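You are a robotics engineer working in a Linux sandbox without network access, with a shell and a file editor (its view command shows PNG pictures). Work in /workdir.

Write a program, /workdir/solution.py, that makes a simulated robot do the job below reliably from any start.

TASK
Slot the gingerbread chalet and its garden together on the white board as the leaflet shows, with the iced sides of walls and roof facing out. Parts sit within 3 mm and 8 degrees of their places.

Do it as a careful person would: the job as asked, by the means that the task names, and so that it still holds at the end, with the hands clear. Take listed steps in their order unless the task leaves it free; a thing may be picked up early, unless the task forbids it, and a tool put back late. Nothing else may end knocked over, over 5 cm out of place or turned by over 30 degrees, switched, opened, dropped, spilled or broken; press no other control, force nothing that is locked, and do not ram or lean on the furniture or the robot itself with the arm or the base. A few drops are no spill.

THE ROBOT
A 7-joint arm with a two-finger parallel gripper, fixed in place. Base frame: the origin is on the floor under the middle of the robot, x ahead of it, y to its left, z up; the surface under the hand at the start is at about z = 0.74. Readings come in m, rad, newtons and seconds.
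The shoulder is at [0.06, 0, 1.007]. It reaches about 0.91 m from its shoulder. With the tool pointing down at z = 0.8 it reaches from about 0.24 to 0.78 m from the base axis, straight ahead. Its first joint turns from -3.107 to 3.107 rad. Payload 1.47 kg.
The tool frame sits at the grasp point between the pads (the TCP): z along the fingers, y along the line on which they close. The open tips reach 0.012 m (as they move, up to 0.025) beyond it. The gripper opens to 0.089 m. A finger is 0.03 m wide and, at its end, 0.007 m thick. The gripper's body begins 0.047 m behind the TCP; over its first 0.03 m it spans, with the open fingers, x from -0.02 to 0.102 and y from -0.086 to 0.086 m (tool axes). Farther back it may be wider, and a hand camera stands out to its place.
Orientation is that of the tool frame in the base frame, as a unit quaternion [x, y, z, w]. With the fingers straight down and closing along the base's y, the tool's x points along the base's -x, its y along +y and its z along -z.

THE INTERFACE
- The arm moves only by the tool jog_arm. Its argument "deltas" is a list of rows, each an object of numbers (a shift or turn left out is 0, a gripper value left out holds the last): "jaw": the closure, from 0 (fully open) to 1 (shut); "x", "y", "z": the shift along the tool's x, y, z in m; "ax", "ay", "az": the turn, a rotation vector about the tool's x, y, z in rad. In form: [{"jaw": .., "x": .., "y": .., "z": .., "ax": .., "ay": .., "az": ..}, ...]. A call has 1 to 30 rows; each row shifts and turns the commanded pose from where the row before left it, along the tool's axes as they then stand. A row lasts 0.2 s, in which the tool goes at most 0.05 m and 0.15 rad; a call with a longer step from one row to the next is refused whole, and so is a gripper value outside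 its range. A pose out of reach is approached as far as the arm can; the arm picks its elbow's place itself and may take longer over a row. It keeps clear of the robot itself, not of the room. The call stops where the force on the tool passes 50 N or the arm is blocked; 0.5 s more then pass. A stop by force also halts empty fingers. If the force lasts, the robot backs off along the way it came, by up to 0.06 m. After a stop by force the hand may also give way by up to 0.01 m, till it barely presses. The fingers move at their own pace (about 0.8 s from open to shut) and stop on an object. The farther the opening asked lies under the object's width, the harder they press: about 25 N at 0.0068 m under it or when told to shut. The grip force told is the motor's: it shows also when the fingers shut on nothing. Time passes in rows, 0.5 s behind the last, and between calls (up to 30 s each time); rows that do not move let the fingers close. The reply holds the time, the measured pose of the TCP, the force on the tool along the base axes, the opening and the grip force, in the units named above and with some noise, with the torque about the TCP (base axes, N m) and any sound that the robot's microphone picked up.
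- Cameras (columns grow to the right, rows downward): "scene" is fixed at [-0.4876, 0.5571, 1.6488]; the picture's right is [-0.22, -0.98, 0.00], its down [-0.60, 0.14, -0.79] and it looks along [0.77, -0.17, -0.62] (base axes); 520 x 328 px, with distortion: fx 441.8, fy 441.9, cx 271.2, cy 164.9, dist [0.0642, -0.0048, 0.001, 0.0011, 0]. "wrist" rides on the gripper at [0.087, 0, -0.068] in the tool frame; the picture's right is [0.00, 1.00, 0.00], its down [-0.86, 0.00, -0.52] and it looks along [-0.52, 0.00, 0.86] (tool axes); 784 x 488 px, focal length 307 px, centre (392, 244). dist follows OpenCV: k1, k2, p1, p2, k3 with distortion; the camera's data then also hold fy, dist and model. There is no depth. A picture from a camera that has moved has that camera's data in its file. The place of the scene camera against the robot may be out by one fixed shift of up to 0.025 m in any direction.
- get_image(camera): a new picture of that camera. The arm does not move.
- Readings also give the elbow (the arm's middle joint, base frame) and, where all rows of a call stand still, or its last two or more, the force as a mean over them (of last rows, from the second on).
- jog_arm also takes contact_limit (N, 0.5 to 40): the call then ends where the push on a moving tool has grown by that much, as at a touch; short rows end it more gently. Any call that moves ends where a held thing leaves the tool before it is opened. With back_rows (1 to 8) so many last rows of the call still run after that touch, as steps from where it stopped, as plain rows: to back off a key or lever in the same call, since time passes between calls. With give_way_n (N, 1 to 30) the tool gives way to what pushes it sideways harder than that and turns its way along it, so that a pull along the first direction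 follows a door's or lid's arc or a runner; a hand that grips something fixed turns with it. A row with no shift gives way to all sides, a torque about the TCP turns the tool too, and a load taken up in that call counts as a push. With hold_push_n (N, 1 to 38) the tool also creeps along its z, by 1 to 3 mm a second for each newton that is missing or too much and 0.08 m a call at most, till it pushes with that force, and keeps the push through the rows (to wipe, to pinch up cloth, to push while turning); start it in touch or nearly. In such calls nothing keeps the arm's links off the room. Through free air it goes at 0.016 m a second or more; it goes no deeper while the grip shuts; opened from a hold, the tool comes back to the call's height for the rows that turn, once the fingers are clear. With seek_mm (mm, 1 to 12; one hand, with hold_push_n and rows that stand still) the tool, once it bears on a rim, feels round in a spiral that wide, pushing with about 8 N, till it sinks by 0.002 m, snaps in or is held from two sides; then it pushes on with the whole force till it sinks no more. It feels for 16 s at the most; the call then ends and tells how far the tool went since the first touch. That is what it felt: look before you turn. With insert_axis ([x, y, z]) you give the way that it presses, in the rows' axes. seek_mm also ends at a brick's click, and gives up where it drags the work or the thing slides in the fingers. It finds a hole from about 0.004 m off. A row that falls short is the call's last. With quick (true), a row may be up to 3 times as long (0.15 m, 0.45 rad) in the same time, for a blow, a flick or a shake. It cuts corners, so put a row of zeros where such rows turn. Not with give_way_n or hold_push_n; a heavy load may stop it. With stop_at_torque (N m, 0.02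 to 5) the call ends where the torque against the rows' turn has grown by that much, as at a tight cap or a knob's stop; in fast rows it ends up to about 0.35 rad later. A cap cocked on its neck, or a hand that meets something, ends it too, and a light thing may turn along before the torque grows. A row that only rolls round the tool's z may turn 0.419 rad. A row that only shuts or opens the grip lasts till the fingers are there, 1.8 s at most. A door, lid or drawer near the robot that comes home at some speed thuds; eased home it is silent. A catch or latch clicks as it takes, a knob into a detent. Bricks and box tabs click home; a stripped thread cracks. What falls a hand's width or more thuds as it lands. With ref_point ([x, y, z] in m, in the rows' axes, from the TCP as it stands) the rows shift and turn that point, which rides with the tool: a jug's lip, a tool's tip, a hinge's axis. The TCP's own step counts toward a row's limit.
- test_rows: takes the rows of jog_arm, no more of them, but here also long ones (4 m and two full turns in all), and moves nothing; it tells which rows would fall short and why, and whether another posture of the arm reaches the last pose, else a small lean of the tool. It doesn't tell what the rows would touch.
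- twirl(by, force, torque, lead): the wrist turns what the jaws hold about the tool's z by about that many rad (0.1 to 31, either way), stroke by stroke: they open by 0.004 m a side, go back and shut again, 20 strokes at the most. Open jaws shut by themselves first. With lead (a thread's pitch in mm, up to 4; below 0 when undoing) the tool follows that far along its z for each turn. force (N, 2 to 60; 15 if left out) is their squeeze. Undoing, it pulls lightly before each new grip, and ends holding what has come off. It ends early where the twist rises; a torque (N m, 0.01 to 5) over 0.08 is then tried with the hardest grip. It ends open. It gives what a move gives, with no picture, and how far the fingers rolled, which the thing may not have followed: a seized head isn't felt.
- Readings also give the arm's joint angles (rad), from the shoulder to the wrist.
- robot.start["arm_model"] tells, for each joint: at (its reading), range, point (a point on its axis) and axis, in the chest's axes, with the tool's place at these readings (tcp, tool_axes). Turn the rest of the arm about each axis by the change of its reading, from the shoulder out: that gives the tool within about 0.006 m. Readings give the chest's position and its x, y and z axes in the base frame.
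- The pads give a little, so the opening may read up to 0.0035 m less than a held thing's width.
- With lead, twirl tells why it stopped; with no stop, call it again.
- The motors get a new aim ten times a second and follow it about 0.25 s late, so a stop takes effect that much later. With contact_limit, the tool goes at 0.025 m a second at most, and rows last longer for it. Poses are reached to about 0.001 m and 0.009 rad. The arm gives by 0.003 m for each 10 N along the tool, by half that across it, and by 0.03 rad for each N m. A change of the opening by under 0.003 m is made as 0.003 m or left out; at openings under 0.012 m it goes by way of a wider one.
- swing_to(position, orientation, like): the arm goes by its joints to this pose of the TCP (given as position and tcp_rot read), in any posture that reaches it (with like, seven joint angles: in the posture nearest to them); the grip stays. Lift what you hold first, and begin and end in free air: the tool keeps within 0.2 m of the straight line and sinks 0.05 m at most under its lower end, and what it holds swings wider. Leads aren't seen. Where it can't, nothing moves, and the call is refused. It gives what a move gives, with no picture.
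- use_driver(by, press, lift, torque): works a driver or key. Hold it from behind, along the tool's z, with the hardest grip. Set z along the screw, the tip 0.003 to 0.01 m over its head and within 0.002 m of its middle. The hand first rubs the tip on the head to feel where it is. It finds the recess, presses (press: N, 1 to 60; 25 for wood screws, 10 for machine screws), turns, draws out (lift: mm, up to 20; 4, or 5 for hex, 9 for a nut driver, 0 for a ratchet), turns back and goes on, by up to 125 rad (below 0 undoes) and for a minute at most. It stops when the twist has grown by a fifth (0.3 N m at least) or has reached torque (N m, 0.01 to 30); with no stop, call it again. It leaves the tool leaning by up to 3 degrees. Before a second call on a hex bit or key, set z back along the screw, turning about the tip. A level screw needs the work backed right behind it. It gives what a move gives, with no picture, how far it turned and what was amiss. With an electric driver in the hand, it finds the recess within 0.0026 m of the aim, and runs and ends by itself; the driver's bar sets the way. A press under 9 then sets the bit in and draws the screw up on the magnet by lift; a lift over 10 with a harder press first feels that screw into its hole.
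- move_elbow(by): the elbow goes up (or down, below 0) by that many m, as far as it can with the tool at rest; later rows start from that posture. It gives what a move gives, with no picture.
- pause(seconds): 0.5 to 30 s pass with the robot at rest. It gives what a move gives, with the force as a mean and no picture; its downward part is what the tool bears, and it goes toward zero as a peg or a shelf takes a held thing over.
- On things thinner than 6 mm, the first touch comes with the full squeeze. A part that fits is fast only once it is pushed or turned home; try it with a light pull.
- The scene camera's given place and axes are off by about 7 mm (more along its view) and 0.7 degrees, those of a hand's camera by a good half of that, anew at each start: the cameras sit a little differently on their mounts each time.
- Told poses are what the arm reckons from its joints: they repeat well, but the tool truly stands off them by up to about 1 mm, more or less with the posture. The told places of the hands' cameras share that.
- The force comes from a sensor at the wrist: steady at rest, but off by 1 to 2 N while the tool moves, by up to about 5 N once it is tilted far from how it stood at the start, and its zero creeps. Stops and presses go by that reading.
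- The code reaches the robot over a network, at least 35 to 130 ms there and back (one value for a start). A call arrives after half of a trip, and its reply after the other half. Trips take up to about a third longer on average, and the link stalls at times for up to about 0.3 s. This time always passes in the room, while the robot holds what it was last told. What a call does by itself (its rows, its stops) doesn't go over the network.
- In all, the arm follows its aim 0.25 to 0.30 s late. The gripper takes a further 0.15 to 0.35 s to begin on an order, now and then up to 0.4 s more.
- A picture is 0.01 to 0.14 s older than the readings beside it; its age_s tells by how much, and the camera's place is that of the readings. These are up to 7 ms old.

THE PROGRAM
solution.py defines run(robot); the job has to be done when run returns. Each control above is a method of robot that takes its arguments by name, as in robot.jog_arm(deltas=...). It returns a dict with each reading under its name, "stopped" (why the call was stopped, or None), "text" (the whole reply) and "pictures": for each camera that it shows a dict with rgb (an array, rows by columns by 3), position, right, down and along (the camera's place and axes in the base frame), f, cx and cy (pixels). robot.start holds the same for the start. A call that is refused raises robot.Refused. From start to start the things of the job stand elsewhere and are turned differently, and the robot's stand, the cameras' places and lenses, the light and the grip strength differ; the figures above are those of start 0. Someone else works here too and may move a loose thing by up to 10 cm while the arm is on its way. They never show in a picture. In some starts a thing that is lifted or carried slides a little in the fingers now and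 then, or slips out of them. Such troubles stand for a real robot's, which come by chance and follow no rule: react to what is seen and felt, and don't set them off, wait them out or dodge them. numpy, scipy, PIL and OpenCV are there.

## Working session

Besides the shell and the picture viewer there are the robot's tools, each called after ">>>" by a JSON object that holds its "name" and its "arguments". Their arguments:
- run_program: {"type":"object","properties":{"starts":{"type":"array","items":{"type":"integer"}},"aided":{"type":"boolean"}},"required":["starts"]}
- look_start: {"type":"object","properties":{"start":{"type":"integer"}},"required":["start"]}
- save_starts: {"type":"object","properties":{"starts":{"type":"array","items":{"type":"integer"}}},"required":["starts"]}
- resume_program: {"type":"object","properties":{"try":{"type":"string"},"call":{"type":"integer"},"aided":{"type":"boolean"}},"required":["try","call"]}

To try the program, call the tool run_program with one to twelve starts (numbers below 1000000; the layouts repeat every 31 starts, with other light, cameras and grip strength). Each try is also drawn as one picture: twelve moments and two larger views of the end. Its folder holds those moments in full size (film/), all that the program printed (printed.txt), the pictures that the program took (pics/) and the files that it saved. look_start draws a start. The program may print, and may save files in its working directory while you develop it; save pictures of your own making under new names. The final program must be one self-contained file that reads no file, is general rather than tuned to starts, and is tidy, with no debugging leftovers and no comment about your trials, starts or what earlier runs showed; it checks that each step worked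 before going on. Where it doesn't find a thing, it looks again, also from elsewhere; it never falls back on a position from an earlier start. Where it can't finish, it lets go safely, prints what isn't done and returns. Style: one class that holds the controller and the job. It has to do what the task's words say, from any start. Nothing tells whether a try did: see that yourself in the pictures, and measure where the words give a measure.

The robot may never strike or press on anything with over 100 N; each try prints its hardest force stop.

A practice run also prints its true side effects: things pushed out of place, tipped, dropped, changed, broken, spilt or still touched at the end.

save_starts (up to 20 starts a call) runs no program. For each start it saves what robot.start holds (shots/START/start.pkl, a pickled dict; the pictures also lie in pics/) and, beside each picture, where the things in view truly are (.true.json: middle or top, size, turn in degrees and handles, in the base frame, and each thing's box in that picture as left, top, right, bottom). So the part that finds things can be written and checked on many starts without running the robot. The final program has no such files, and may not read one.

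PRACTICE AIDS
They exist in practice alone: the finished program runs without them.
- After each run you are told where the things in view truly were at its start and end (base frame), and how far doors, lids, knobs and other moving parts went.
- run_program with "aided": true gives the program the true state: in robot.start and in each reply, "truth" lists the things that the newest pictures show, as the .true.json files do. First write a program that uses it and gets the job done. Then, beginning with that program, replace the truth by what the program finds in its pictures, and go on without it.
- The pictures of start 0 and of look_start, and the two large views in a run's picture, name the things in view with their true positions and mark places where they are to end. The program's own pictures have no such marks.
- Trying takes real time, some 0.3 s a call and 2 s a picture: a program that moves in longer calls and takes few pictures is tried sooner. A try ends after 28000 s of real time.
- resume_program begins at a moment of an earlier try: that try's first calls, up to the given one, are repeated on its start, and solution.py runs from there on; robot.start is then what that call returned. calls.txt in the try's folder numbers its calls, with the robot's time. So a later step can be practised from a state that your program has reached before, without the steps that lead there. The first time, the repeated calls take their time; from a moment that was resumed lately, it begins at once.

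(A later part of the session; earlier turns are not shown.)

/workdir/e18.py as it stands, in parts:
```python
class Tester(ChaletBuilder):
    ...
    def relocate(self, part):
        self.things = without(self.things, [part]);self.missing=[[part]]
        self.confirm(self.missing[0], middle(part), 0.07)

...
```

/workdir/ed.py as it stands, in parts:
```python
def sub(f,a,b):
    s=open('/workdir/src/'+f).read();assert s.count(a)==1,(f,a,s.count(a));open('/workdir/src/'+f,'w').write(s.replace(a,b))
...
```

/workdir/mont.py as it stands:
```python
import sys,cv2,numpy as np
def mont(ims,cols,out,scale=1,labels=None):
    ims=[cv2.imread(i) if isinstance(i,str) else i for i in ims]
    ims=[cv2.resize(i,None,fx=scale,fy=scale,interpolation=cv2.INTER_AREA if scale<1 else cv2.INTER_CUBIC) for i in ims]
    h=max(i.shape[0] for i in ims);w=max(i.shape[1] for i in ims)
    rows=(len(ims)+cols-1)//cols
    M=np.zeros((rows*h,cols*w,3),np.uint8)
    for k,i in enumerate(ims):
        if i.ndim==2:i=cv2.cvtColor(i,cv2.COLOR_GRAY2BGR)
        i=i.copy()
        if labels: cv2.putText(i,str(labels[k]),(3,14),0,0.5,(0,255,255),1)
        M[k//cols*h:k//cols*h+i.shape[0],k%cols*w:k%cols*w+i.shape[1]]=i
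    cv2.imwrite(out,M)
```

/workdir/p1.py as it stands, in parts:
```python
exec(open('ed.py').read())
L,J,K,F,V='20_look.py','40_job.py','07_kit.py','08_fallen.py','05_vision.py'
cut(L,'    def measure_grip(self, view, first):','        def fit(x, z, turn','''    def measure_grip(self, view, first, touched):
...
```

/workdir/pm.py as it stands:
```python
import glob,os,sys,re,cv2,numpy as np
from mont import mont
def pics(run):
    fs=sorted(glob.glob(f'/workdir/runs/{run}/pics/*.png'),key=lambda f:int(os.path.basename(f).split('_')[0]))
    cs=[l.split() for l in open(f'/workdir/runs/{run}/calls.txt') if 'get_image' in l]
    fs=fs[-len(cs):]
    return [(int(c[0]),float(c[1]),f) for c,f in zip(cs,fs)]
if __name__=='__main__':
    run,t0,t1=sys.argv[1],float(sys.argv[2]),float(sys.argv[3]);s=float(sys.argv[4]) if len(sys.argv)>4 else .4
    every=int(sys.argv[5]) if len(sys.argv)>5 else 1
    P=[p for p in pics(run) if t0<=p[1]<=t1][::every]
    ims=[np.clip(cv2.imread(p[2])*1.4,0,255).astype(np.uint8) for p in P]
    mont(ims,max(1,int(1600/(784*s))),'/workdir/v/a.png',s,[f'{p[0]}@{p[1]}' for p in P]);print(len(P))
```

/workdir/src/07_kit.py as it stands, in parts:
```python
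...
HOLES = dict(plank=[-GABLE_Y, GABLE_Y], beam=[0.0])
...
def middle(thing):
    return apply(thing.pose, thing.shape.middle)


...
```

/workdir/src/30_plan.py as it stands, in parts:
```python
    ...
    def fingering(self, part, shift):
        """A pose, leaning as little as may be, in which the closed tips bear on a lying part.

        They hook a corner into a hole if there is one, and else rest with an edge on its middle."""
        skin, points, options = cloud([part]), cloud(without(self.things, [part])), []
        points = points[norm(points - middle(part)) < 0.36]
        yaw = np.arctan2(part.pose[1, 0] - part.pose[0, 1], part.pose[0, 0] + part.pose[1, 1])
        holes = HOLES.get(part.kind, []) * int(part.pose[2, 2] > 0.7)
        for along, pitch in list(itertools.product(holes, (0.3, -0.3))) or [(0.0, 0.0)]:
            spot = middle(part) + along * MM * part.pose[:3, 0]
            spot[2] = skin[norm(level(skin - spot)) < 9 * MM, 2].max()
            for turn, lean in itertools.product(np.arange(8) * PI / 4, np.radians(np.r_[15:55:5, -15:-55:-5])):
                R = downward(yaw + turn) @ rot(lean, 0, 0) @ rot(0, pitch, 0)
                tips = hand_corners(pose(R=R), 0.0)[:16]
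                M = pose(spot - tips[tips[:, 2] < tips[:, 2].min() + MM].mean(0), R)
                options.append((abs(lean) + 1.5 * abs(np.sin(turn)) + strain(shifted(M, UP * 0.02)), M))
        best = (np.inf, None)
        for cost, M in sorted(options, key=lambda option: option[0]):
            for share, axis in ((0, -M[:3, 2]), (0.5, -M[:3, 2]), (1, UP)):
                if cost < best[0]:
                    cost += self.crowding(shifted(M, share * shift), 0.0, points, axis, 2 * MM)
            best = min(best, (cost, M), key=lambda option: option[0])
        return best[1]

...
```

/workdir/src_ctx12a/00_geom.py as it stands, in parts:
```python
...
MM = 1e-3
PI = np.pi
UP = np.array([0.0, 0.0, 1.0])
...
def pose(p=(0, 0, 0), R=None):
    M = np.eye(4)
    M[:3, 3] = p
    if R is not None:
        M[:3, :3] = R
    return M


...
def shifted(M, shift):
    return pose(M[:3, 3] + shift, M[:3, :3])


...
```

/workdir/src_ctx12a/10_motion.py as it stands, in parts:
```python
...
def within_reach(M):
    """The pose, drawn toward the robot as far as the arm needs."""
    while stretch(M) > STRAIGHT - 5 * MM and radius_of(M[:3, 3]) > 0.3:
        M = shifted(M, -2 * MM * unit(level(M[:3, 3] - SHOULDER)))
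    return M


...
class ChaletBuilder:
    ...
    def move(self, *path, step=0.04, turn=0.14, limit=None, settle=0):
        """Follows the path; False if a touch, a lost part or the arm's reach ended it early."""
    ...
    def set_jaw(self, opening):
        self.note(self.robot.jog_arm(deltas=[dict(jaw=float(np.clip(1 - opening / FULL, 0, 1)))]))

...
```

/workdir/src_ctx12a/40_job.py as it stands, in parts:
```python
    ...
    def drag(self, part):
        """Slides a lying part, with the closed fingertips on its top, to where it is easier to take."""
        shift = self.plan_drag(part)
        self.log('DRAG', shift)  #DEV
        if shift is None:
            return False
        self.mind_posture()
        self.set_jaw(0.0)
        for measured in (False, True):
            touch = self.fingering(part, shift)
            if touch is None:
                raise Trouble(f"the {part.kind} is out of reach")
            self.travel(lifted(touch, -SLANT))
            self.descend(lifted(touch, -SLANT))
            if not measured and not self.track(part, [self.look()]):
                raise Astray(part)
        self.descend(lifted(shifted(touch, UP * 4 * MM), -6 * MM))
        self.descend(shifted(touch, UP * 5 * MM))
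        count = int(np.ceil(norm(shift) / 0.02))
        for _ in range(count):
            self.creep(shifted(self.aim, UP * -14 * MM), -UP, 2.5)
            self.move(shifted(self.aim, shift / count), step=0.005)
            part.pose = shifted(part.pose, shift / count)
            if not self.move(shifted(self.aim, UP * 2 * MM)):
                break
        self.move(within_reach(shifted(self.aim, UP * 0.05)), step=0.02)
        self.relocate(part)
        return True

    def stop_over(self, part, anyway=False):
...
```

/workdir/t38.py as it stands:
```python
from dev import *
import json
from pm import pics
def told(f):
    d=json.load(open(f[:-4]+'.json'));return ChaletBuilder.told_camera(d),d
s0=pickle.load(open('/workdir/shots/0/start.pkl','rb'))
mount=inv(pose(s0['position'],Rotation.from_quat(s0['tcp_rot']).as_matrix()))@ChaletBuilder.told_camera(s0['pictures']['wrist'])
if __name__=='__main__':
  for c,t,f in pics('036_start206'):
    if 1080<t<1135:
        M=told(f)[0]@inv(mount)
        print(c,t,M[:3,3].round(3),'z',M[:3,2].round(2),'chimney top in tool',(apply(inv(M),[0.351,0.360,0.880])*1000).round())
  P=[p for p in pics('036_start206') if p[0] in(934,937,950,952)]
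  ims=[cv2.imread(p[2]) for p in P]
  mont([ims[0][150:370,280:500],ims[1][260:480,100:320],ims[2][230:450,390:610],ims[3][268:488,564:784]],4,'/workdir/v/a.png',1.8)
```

View /workdir/v/a.png

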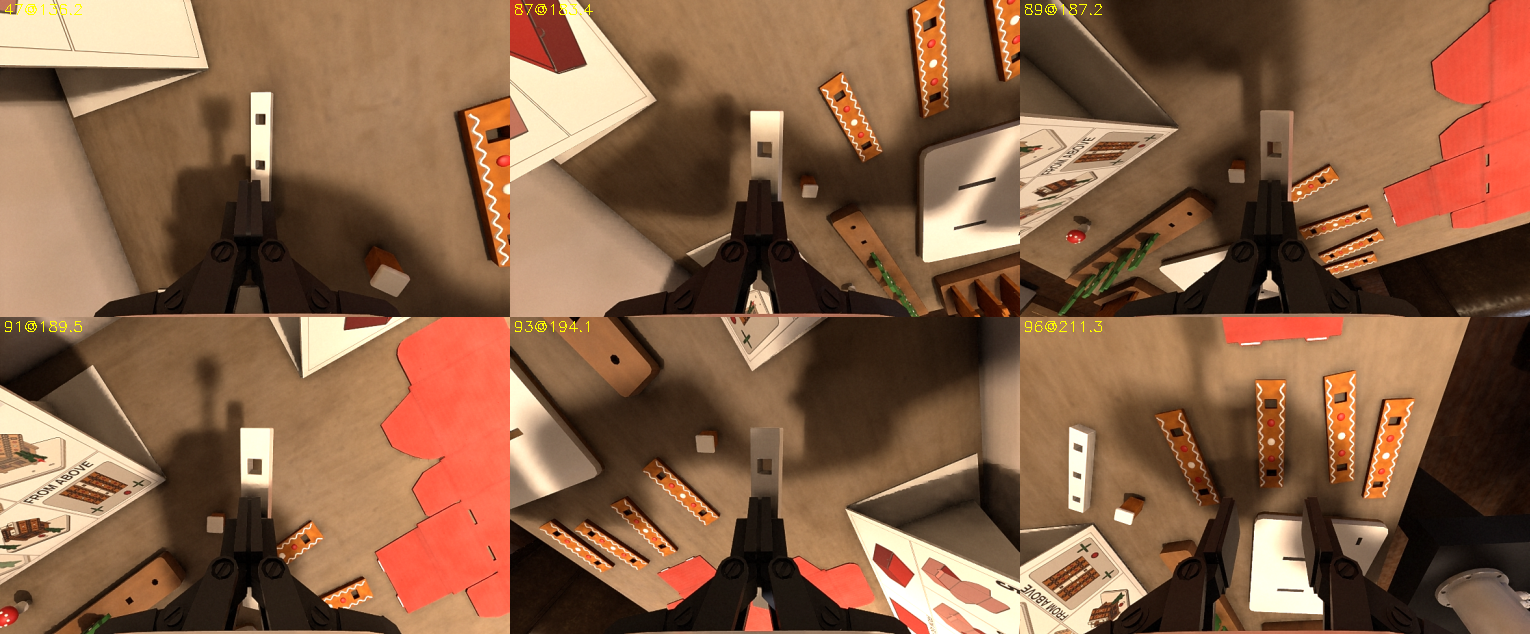

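```bash
cd /workdir && cat > /tmp/e.py <<'EOF'
exec(open('/workdir/ed.py').read())
sub('30_plan.py', '''        They hook a corner into a hole if there is one, and else rest with an edge on its middle."""''',
 '''        An edge on its middle slides it over the table; to get it off anything else, a corner hooks into a hole."""''')
sub('30_plan.py', '''        holes = HOLES.get(part.kind, []) * int(part.pose[2, 2] > 0.7)
''', '''        holes = HOLES.get(part.kind, []) * int(part.pose[2, 2] > 0.7 and part.pose[2, 3] > self.table + 3 * MM)
        leans = np.radians(np.arange(15 if holes else 10, 55, 5))
''')
sub('30_plan.py', '''np.arange(8) * PI / 4, np.radians(np.r_[15:55:5, -15:-55:-5])):''', '''np.arange(8) * PI / 4, np.r_[leans, -leans]):''')
sub('40_job.py', '''                break
        self.move(within_reach(shifted(self.aim, UP * 0.05)), step=0.02)
        self.relocate(part)
''', '''                break
        self.move(within_reach(shifted(self.aim, UP * 0.01)), step=0.005)
        self.set_jaw(0.012)
        self.move(within_reach(shifted(self.aim, UP * 0.04)), step=0.02)
        self.relocate(part)
''')
EOF
python3 /tmp/e.py; sed -n 80,293p src/07_kit.py
```

```text
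def spins(kind):
    count = HANDLING[kind].spins
    return [rot(0, 0, 2 * PI * k / count) for k in range(count)]


def new_group(kind):
    """A thing with all that it holds at the outset; the thing itself comes last."""
    root = thing_of(kind, np.eye(4))
    return [thing_of(part, seat(*at), root, seat(*at)) for part, *at in RACKS.get(kind, [])] + [root]


def layouts(group):
    """The ways in which a group may be met on the table, each a list of things in a level frame."""
    root = group[-1]
    return [moved(group, resting(root.kind, rot(turn)).pose @ inv(root.pose))
            for turn in RESTS.get(root.kind, [(0, 0, 0)])[:2]]


def beyond(outline, point):
    """How far a point lies outside an outline, seen from above; below zero inside it."""
    return -cv2.pointPolygonTest(outline, (float(point[0]), float(point[1])), True)


def outline_gap(thing, points):
    """How near the points come to the thing, seen from above."""
    outline = cv2.convexHull(cloud([thing])[:, :2].astype(np.float32))
    near = points[norm(level(points - middle(thing))) < thing.shape.radius + 0.05][::3]
    return min((beyond(outline, point) for point in near), default=0.05)


def slot_darkness(board, view):
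    """How much darker than their surroundings the board's slots look at this pose."""
    slots = np.array([(s * x, y + dy, -1) for s in (-1, 1) for x, y, reach in ((WALL_X, HOUSE_Y, 18), (97, -62, 0))
                      for dy in (-reach, 0, reach)]) * MM
    shade = [np.log(pixels(view.smooth, project(view, apply(board, slots + offset))[0], 1) + 5)
             for offset in ([0, 0, 0], [0.016, 0.008, 0])]
    return np.mean(shade[1] - shade[0])


def icing_on(part, side, views, others):
    """On how many samples a face of a wall, gable or plank is seen, and whether it is piped with icing."""
    u, v = (w.ravel() for w in np.meshgrid(np.arange(-30, 30.1, 1.5), np.arange(-13.5, 13.6, 1.3)))
    if part.kind == "plank":
        points, normal, contrast = np.c_[u, v, np.full(u.size, 8.3)], UP, 2.5
    else:
        points, normal, contrast = np.c_[u, np.full(u.size, side * 4.3), 30 + 1.15 * v], np.array([0, side, 0]), 1.8
    points, best = apply(part.pose, points * MM), (0, False)
    for view in views:
        facing = unit(view.camera[:3, 3] - points) @ part.pose[:3, :3] @ normal > 0.25
        shown = facing & in_sight(view, points, [part] + others)
        if shown.sum() > best[0]:
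            blue = pixels(view.smooth, project(view, points[shown])[0], 2) + 8
            best = (int(shown.sum()), np.percentile(blue, 93) > contrast * np.percentile(blue, 25))
            icing_on.last = np.percentile(blue, 93) / np.percentile(blue, 25)  #DEV
    return best


def iced_side(part, views, others):
    """The side of a wall's or gable's y on which its icing is, or 0 if the views don't tell."""
    (count, iced), side = max((icing_on(part, side, views, others), side) for side in (-1, 1))
    return 0 if count < 680 else side if iced else -side


def upward(part):
    """The way in which a part is lifted: square to the face of a plank or beam, else straight up."""
    return part.pose[:3, 2] if part.kind in LONG else UP


def branch_grips(fir):
    """The ways to take a lying fir by the tips of its middle branches; best are those that can stand it up."""
    for spin, side, slant in itertools.product(spins(fir.kind), (-1, 1), np.radians([30, 38, 46, 54, 62, 75, 90])):
        R = rot(-slant, 0, 0) @ downward(-side * PI / 2)
        corner = np.array([0, -2.3, np.interp(slant, np.radians([30, 62, 75, 90]), [21, 25.5, 29, 46])]) * MM
        M = fir.pose @ pose(R=spin) @ pose(corner - R @ [-side * 15.2 * MM, 0, tip_length(BRANCHES)], R)
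        if M[2, 2] < -0.45:
            yield 1 + 6 * (slant - 0.8) ** 2 if slant < 1.2 else 8, M, BRANCHES


def face_grips(fir):
    """The ways to take a fir that stands, on its foot or on its side; best are those that can stand it upright."""
    width = HANDLING[fir.kind].width
    for spin, pitch, bite in itertools.product(spins(fir.kind), np.radians(np.arange(-150, 151, 10)), (2, -5)):
        R = fir.pose[:3, :3] @ spin @ downward(0) @ rot(0, pitch, 0)
        if abs(R[2, 1]) < 0.25 and R[2, 2] < -0.5:
            M = pose(apply(fir.pose, UP * 28 * MM) + (bite * MM - tip_length(width)) * R[:, 2], R)
            yield 3 * (1 + R[2, 2]) + (bite < 0) + (pitch ** 2 if abs(pitch) < 1.1 else 8), M, width


def outline_grips(fir):
    """The ways to lift a lying fir by the tips of a pair of branches or by its foot and its top, askew if need be."""
    points, foot = cloud([fir]), -9 * (fir.kind == "red_fir")
    pairs = [[(-x, 0, z), (x, 0, z)] for x, z in FIR_SIDE[1:6:2]] + [[(x, 0, foot), (x, 0, 64)] for x in (-6, 6)]
    holds = [(0, s * MM) for s in (0, 5, -5, 10, -10)]
    holds += [(s * np.radians(pitch), s * 15.2 * MM) for pitch in (15, 30, 45, 55) for s in (1, -1)]
    for ends, side, share, (pitch, slide) in itertools.product(apply(fir.pose, np.array(pairs) * MM), (-1, 1),
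                                                               (1, 0.5, 0), holds):
        line = side * unit(ends[1] - ends[0])
        askew = abs(line[2]) * (1 - share)
        if abs(line[2]) < 0.6 and (share == 1 or askew > 0.05):
            y = unit(line * [1, 1, share])
            down = unit(y[2] * y - UP)
            R = np.c_[np.cross(y, down), y, down] @ rot(0, pitch, 0)
            tips = ends.mean(0) + (np.ptp(ends @ down) / 2 + 2.3 * MM) * down + slide * R[:, 0]
            along, across, beyond_tips = ((points - tips) @ R).T
            across = across[(abs(along) < 17 * MM) & (beyond_tips < MM)]
            width = np.ptp(across)
            if width < np.ptp(ends @ y) + 6 * MM * askew + MM:
                M = pose(tips + (across.min() + width / 2) * y - tip_length(width) * R[:, 2], R)
                yield 8 + abs(width - 0.045) / 0.01 + 2 * pitch ** 2 + abs(slide) / 0.015 + 5 * askew, M, width


def grips(part):
    """The ways to take a part so that it can be fitted, each as cost, tool pose and width.

    From overhead the camera would not see the toadstool's peg."""
    way = HANDLING[part.kind]
    point, tip = apply(part.pose, way.point), tip_length(way.width)
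    for spin, pitch in itertools.product(spins(part.kind), np.radians(np.arange(-70, 71, 10))):
        R = part.pose[:3, :3] @ spin @ downward(0) @ rot(0, pitch, 0)
        x, y, z = upward(part) @ R
        if abs(y) > 0.2 or R[2, 2] > -0.45 or (abs(pitch) > 0.4 and part.kind not in SMALL):
            continue
        for (rank, depth), slide in itertools.product(enumerate(way.depths), way.slides):
            bite = (depth - slide * x - 15.5 * MM * abs(x)) / -z
            if bite > 4 * MM or (bite > 0 and part.kind not in SMALL):
                cost = 3 * pitch ** 2 + 2 * abs(pitch) + 3 * (1 + z) + 10 * y ** 2
                cost += 0.3 * rank + abs(slide) / 0.025 + 8 * (part.kind == "toadstool" and pitch > 0.1)
                yield cost, pose(point + (bite - tip) * R[:, 2] - slide * R[:, 0], R), way.width


def long_grips(part):
    """The ways to lift a plank or beam, square to one of its faces or else with a hand that is more upright."""
    size, depth = np.ptp(part.shape.points, axis=0), HANDLING[part.kind].depths[0]
    pitches = np.radians([0, 25, -25, 40, -40, 55, -55])
    for roll, spin, pitch in itertools.product((0, 1, -1), spins(part.kind), pitches):
        width, height = size[1:][::-1 if roll else 1]
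        face = part.pose @ pose(part.shape.middle, rot(roll * PI / 2, 0, 0) @ spin) @ pose(UP * (height / 2 - depth))
        R = downward(0) @ rot(0, pitch, 0)
        steepness = -face[2, :3] @ R[:, 2]
        if steepness > (max(face[2, 2] + 0.05, 0.7) if pitch or roll and face[2, 2] < 0.7 else 0.45):
            corner = R @ [-15.5 * MM * np.sign(pitch), 0, tip_length(width)]
            for slide, rise in itertools.product(np.arange(-48, 49, 12) * MM, (0, 2)):
                cost = (slide / 0.025) ** 2 + 2 * rise + 3 * abs(pitch) + 4 * abs(roll) + 6 * (1 - steepness)
                yield cost, face @ pose([slide, 0, rise * MM] - corner, R), width


def rough_grips(part):
    """The ways to lift a loose part at all, each as cost, tool pose and width."""
    points = cloud([part])
    if part.kind in FIRS:
        yield from itertools.chain(face_grips(part), branch_grips(part), outline_grips(part))
    elif part.kind in LONG:
        yield from long_grips(part)
    if part.kind not in SMALL:
        return
    lying = abs(part.pose[2, 2]) < 0.7
    pitches = np.radians([0, 15, -15, 25, 40, 55])
    for heading, pitch, (rise, slide) in itertools.product(np.arange(36) * PI / 18, pitches,
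                                                           ((0, 0), (4, 0), (2, -7), (2, 7))):
        R = downward(heading) @ rot(0, pitch, 0)
        across = (points - middle(part)) @ R[:, 1]
        width = np.ptp(across)
        tips = middle(part) + (across.min() + width / 2) * R[:, 1] + 0.011 * R[:, 2] + slide * MM * R[:, 0]
        tips[2] = max(tips[2], points[:, 2].min() + (1.8 + 15.5 * abs(R[2, 0])) * MM) + rise * MM
        askew = (R[:, 1] @ part.pose[:3, 2 if lying else 0]) ** 2
        cost = 2 * pitch ** 2 + rise / 4 + abs(slide) / 7 + 1.5 * askew * lying + 12 * askew * (1 - askew)
        yield cost, pose(tips - tip_length(width) * R[:, 2], R), width


def laying(take):
    """The pose over a free spot in which a part is let go, and the one in which it then stays.

    A fir is stood up if the grip allows, or else falls flat; so does a plank or beam that is tipped off its edge."""
    kind, R = take.part.kind, take.part.pose[:3, :3]
    if kind in LONG and abs(take.grip[2, 1]) > 0.5:
        return shifted(resting(kind, rot(-0.8 * take.grip[2, 1], 0, 0)).pose, UP * 4 * MM), resting(kind).pose
    if kind in LONG or (kind in FIRS and take.width < BRANCHES + MM and take.grip[2, 2] < -0.45):
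        R = np.eye(3)
    elif kind in FIRS:
        axis, slope = np.copysign(1, R[2, 1]) * unit(np.cross(R[:, 1], UP)), np.arccos(min(abs(R[2, 1]), 1.0))
        return [resting(kind, rot(axis * turn) @ R).pose for turn in (max(0.0, slope - 1.1), slope)]
    elif R[2, 2] < -0.5:
        R = rot(R @ take.grip[1, :3]) @ R
    return resting(kind, R).pose, resting(kind, R).pose


def steep(take):
    """Whether a small part would be seen so much from the side that its distance is hard to tell."""
    return take.part.kind in SMALL and take.grip[2, 2] > -0.9


def turning_grips(plank):
    """The ways to take a plank, leaning far over and with a corner of the pads, so that it can be turned over."""
    for spin in spins("plank"):
        R = spin @ downward(PI) @ rot(0, TURNING, 0)
        yield 0.0, plank.pose @ pose(spin @ [-0.025, 0, 0.0046] - R @ PAD_CORNER, R), HANDLING["plank"].width


def turning_path(spot):
    """Tool poses that stand such a plank on its far end, past upright, and let it pivot in the pads until it lies."""
    slopes, pitches = np.linspace(PI - 2 * TURNING, 0.2, 6), np.linspace(-TURNING, -0.43, 6)
    return [spot @ pose(np.array([0.09 * np.cos(slope) - 0.065, 0, 0.09 * np.sin(slope) + 0.004]) - R @ PAD_CORNER, R)
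            for slope, pitch in zip(slopes, pitches) for R in [downward(PI) @ rot(0, pitch, 0)]]


def squared(grip, kind):
    """A part's pose in the hand once the pads have lined it up."""
    normal = max((grip[:3, :3] @ spin[:, 1] for spin in spins(kind)), key=lambda n: n[1])
    if normal[1] < 0.97:
        return grip
    R = rot(np.cross(normal, [0, 1, 0])) @ grip[:3, :3]
    point = HANDLING[kind].point
    return pose(apply(grip, point) * [1, 0, 1] - R @ point, R)
```

```bash
cd /workdir && tail -5 runs/041_start312/calls.txt | cut -c1-100; cat runs/041_start312/printed.txt; ls runs/041_start312/ runs/041_start312/film; cat runs/041_start320/printed.txt
```

```text
1512 1843.6 s get_image
1513 1848.0 s jog_arm
1514 1848.1 s get_image
1515 1854.8 s jog_arm
1516 1856.2 s jog_arm
the toadstool is not where it was
done
runs/041_start312/:
calls.txt
film
film.png
pics
printed.txt
solution.py

runs/041_start312/film:
00_0s.png
01_37s.png
02_138s.png
03_191s.png
04_307s.png
05_426s.png
06_650s.png
07_898s.png
08_1114s.png
09_1300s.png
10_1622s.png
11_1856s.png
the plank slipped out of the fingers
the board is not where it was
the board is not where it was
the board is not where it was
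the board is not where it was
the red_fir slipped out of the fingers
the red_fir slipped out of the fingers
done
```

```bash
cd /workdir && python3 pm.py 041_start312 1830 1860 0.9
```

```text
6
```

View /workdir/v/a.png

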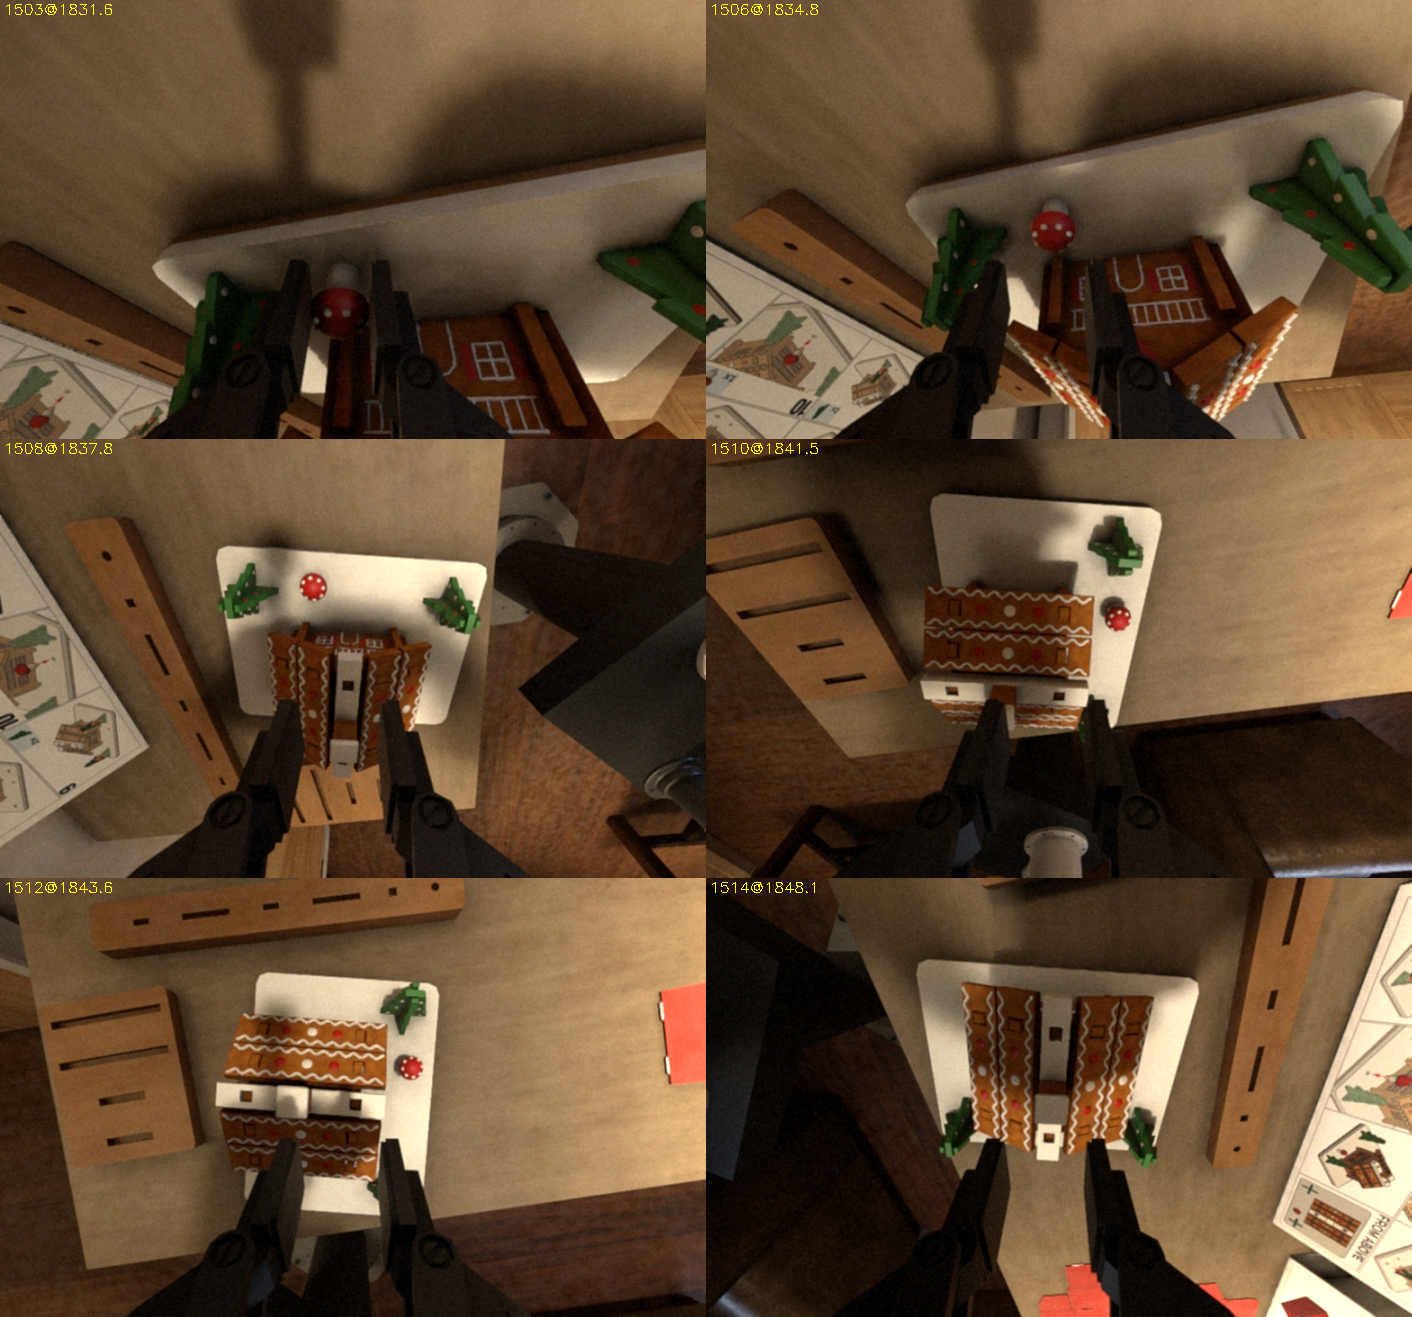

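```bash
cd /workdir && cat t46.py; grep get_image runs/041_start320/calls.txt | awk '{printf "%s@%s ", $1, $2}'
```

```text
from t38 import *
from t44 import feats
BOARD={200:(.443,.076,-89),201:(.298,.338,-146),202:(.415,.302,-143),203:(.329,.428,-45),204:(.325,.299,-52),205:(.23,.402,-42),206:(.334,.341,-43),207:(.386,-.081,-99),208:(.423,.063,-89),209:(.461,.373,-46),210:(.377,.357,-46),211:(.287,.383,140)}
def picture(f):
    cam,d=told(f);d['rgb']=cv2.imread(f)[...,::-1].copy();return cam,d
def rebuild(n,run='036'):
    P=[p for p in pics(f'{run}_start{n}') if 'wrist' in p[2]]
    x,y,a=BOARD[n];B=thing_of('board',pose([x,y,.756],rot(0,0,np.radians(a))))
    me=ChaletBuilder.__new__(ChaletBuilder);me.board=B;me.things=[B];me.mount_error=np.eye(4);me.log=lambda *a:None;me.versus=lambda t:''
    def view(p,opening=.012):
        cam,d=picture(p[2]);v=make_view(d,cam@me.mount_error,cam@inv(mount),opening);v.tool=cam@inv(mount)
        return v
    V=[view(p) for p in P[:8]];me.white=white_of(V[0]);me.calibrate(V)
    me.view=lambda p,opening=.012:read_colours(view(p,opening),me.white);me.P=P
    return me
if __name__=='__main__':
  for n in range(200,211):
    me=rebuild(n)
    for name,kind,seats in STEPS:
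        for s in seats: me.things.append(thing_of(kind,me.board.pose@s,me.board,s))
    V=[me.view(p) for p in me.P[-4:]];me.close_views=lambda p:V
    bad=me.inspect();c=[t for t in me.things if t.kind=='chimney'][0]
    print(n,[t.kind for t in bad],'share',round(colour_share(c,V,without(me.things,[c])),2),'support',' '.join('%.2f'%feats(t.kind,t.pose,V,without(me.things,[t]))['support'] for t in me.things[5:]),flush=True)
9@11.4 11@15.5 13@19.8 15@22.8 17@28.5 19@32.1 26@43.3 28@48.7 30@52.4 32@87.6 34@91.5 36@93.8 38@98.5 40@112.8 42@116.8 44@118.9 46@123.4 48@129.7 51@134.9 53@137.5 70@160.3 72@165.2 100@191.4 103@195.0 106@200.6 108@203.2 127@229.9 129@234.8 159@263.3 162@266.6 165@271.9 167@273.2 185@297.4 187@300.2 273@381.1 276@384.4 279@389.1 281@390.6 300@419.6 302@422.9 376@490.9 379@494.6 382@499.6 384@504.9 395@520.7 397@523.6 440@565.4 444@570.4 447@575.6 449@581.2 459@595.7 461@598.6 515@652.3 519@657.7 522@664.0 524@669.8 540@694.0 542@698.1 544@700.4 546@705.2 549@739.1 551@743.8 561@757.3 563@759.8 584@780.3 588@785.1 591@790.7 593@795.3 602@808.8 604@813.9 626@834.2 630@839.9 632@844.0 634@846.3 636@851.0 640@881.3 642@886.6 651@900.3 653@902.6 660@914.3 662@918.3 664@921.0 666@925.9 668@939.9 670@943.4 672@949.9 674@953.9 676@956.4 678@961.4 680@969.9 682@972.9 684@979.9 686@983.8 688@986.3 690@991.2 692@998.6 694@1001.0 718@1024.0 758@1073.6 760@1077.7 762@1080.2 764@1085.1 767@1100.6 769@1105.8 779@1120.8 781@1123.3 800@1141.8 802@1147.2 804@1151.3 806@1153.8 808@1158.7 810@1172.1 812@1175.5 814@1181.7 816@1185.8 818@1188.3 820@1193.2 822@1200.4 824@1202.8 861@1249.0 863@1253.0 865@1255.5 867@1260.4 870@1275.9 872@1281.2 882@1296.0 884@1298.3 886@1303.5 888@1307.4 890@1310.1 892@1315.0 894@1329.2 896@1332.7 898@1337.7 900@1340.8 902@1347.6 904@1351.4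 906@1354.0 908@1358.9 910@1366.3 912@1368.7 948@1414.3 950@1418.2 952@1420.7 954@1425.5 957@1440.9 959@1446.3 968@1460.0 970@1462.4 989@1480.4 991@1485.9 993@1490.0 995@1492.4 997@1497.3 999@1511.2 1001@1514.7 1003@1519.6 1005@1522.7 1007@1529.8 1009@1533.6 1011@1536.1 1013@1541.0 1015@1548.2 1017@1550.5 1036@1568.4 1075@1617.3 1077@1621.2 1079@1623.6 1081@1628.6 1084@1643.8 1086@1649.1 1097@1665.0 1099@1667.2 1139@1706.4 1143@1711.4 1146@1717.7 1148@1723.2 1157@1736.0 1159@1737.7 1190@1767.6 1193@1771.2 1196@1776.1 1198@1780.5 1212@1798.6 1214@1800.2 1236@1820.6 1239@1824.1 1242@1829.8 1244@1833.3 1261@1855.2 1263@1859.2 1265@1861.5 1267@1866.2 1270@1904.3 1272@1907.4 1285@1928.6 1293@1945.7 1295@1949.5 1297@1951.8 1299@1956.5 1302@1990.7 1304@1994.2 1313@2010.7 1315@2017.2 1339@2040.0 1342@2043.5 1345@2051.9 1347@2055.8 1357@2070.0 1359@2073.9 1433@2141.6 1436@2145.2 1439@2151.1 1441@2154.8 1450@2168.2 1452@2172.3 1529@2243.7 1532@2247.2 1535@2266.6 1537@2271.4 1547@2288.7 1549@2295.3 1569@2314.2 1572@2317.7 1574@2322.5 1576@2326.6 1578@2329.0 1580@2333.9 
```

```bash
cd /workdir && python3 pm.py 041_start320 880 1145 0.4
```

```text
32
```

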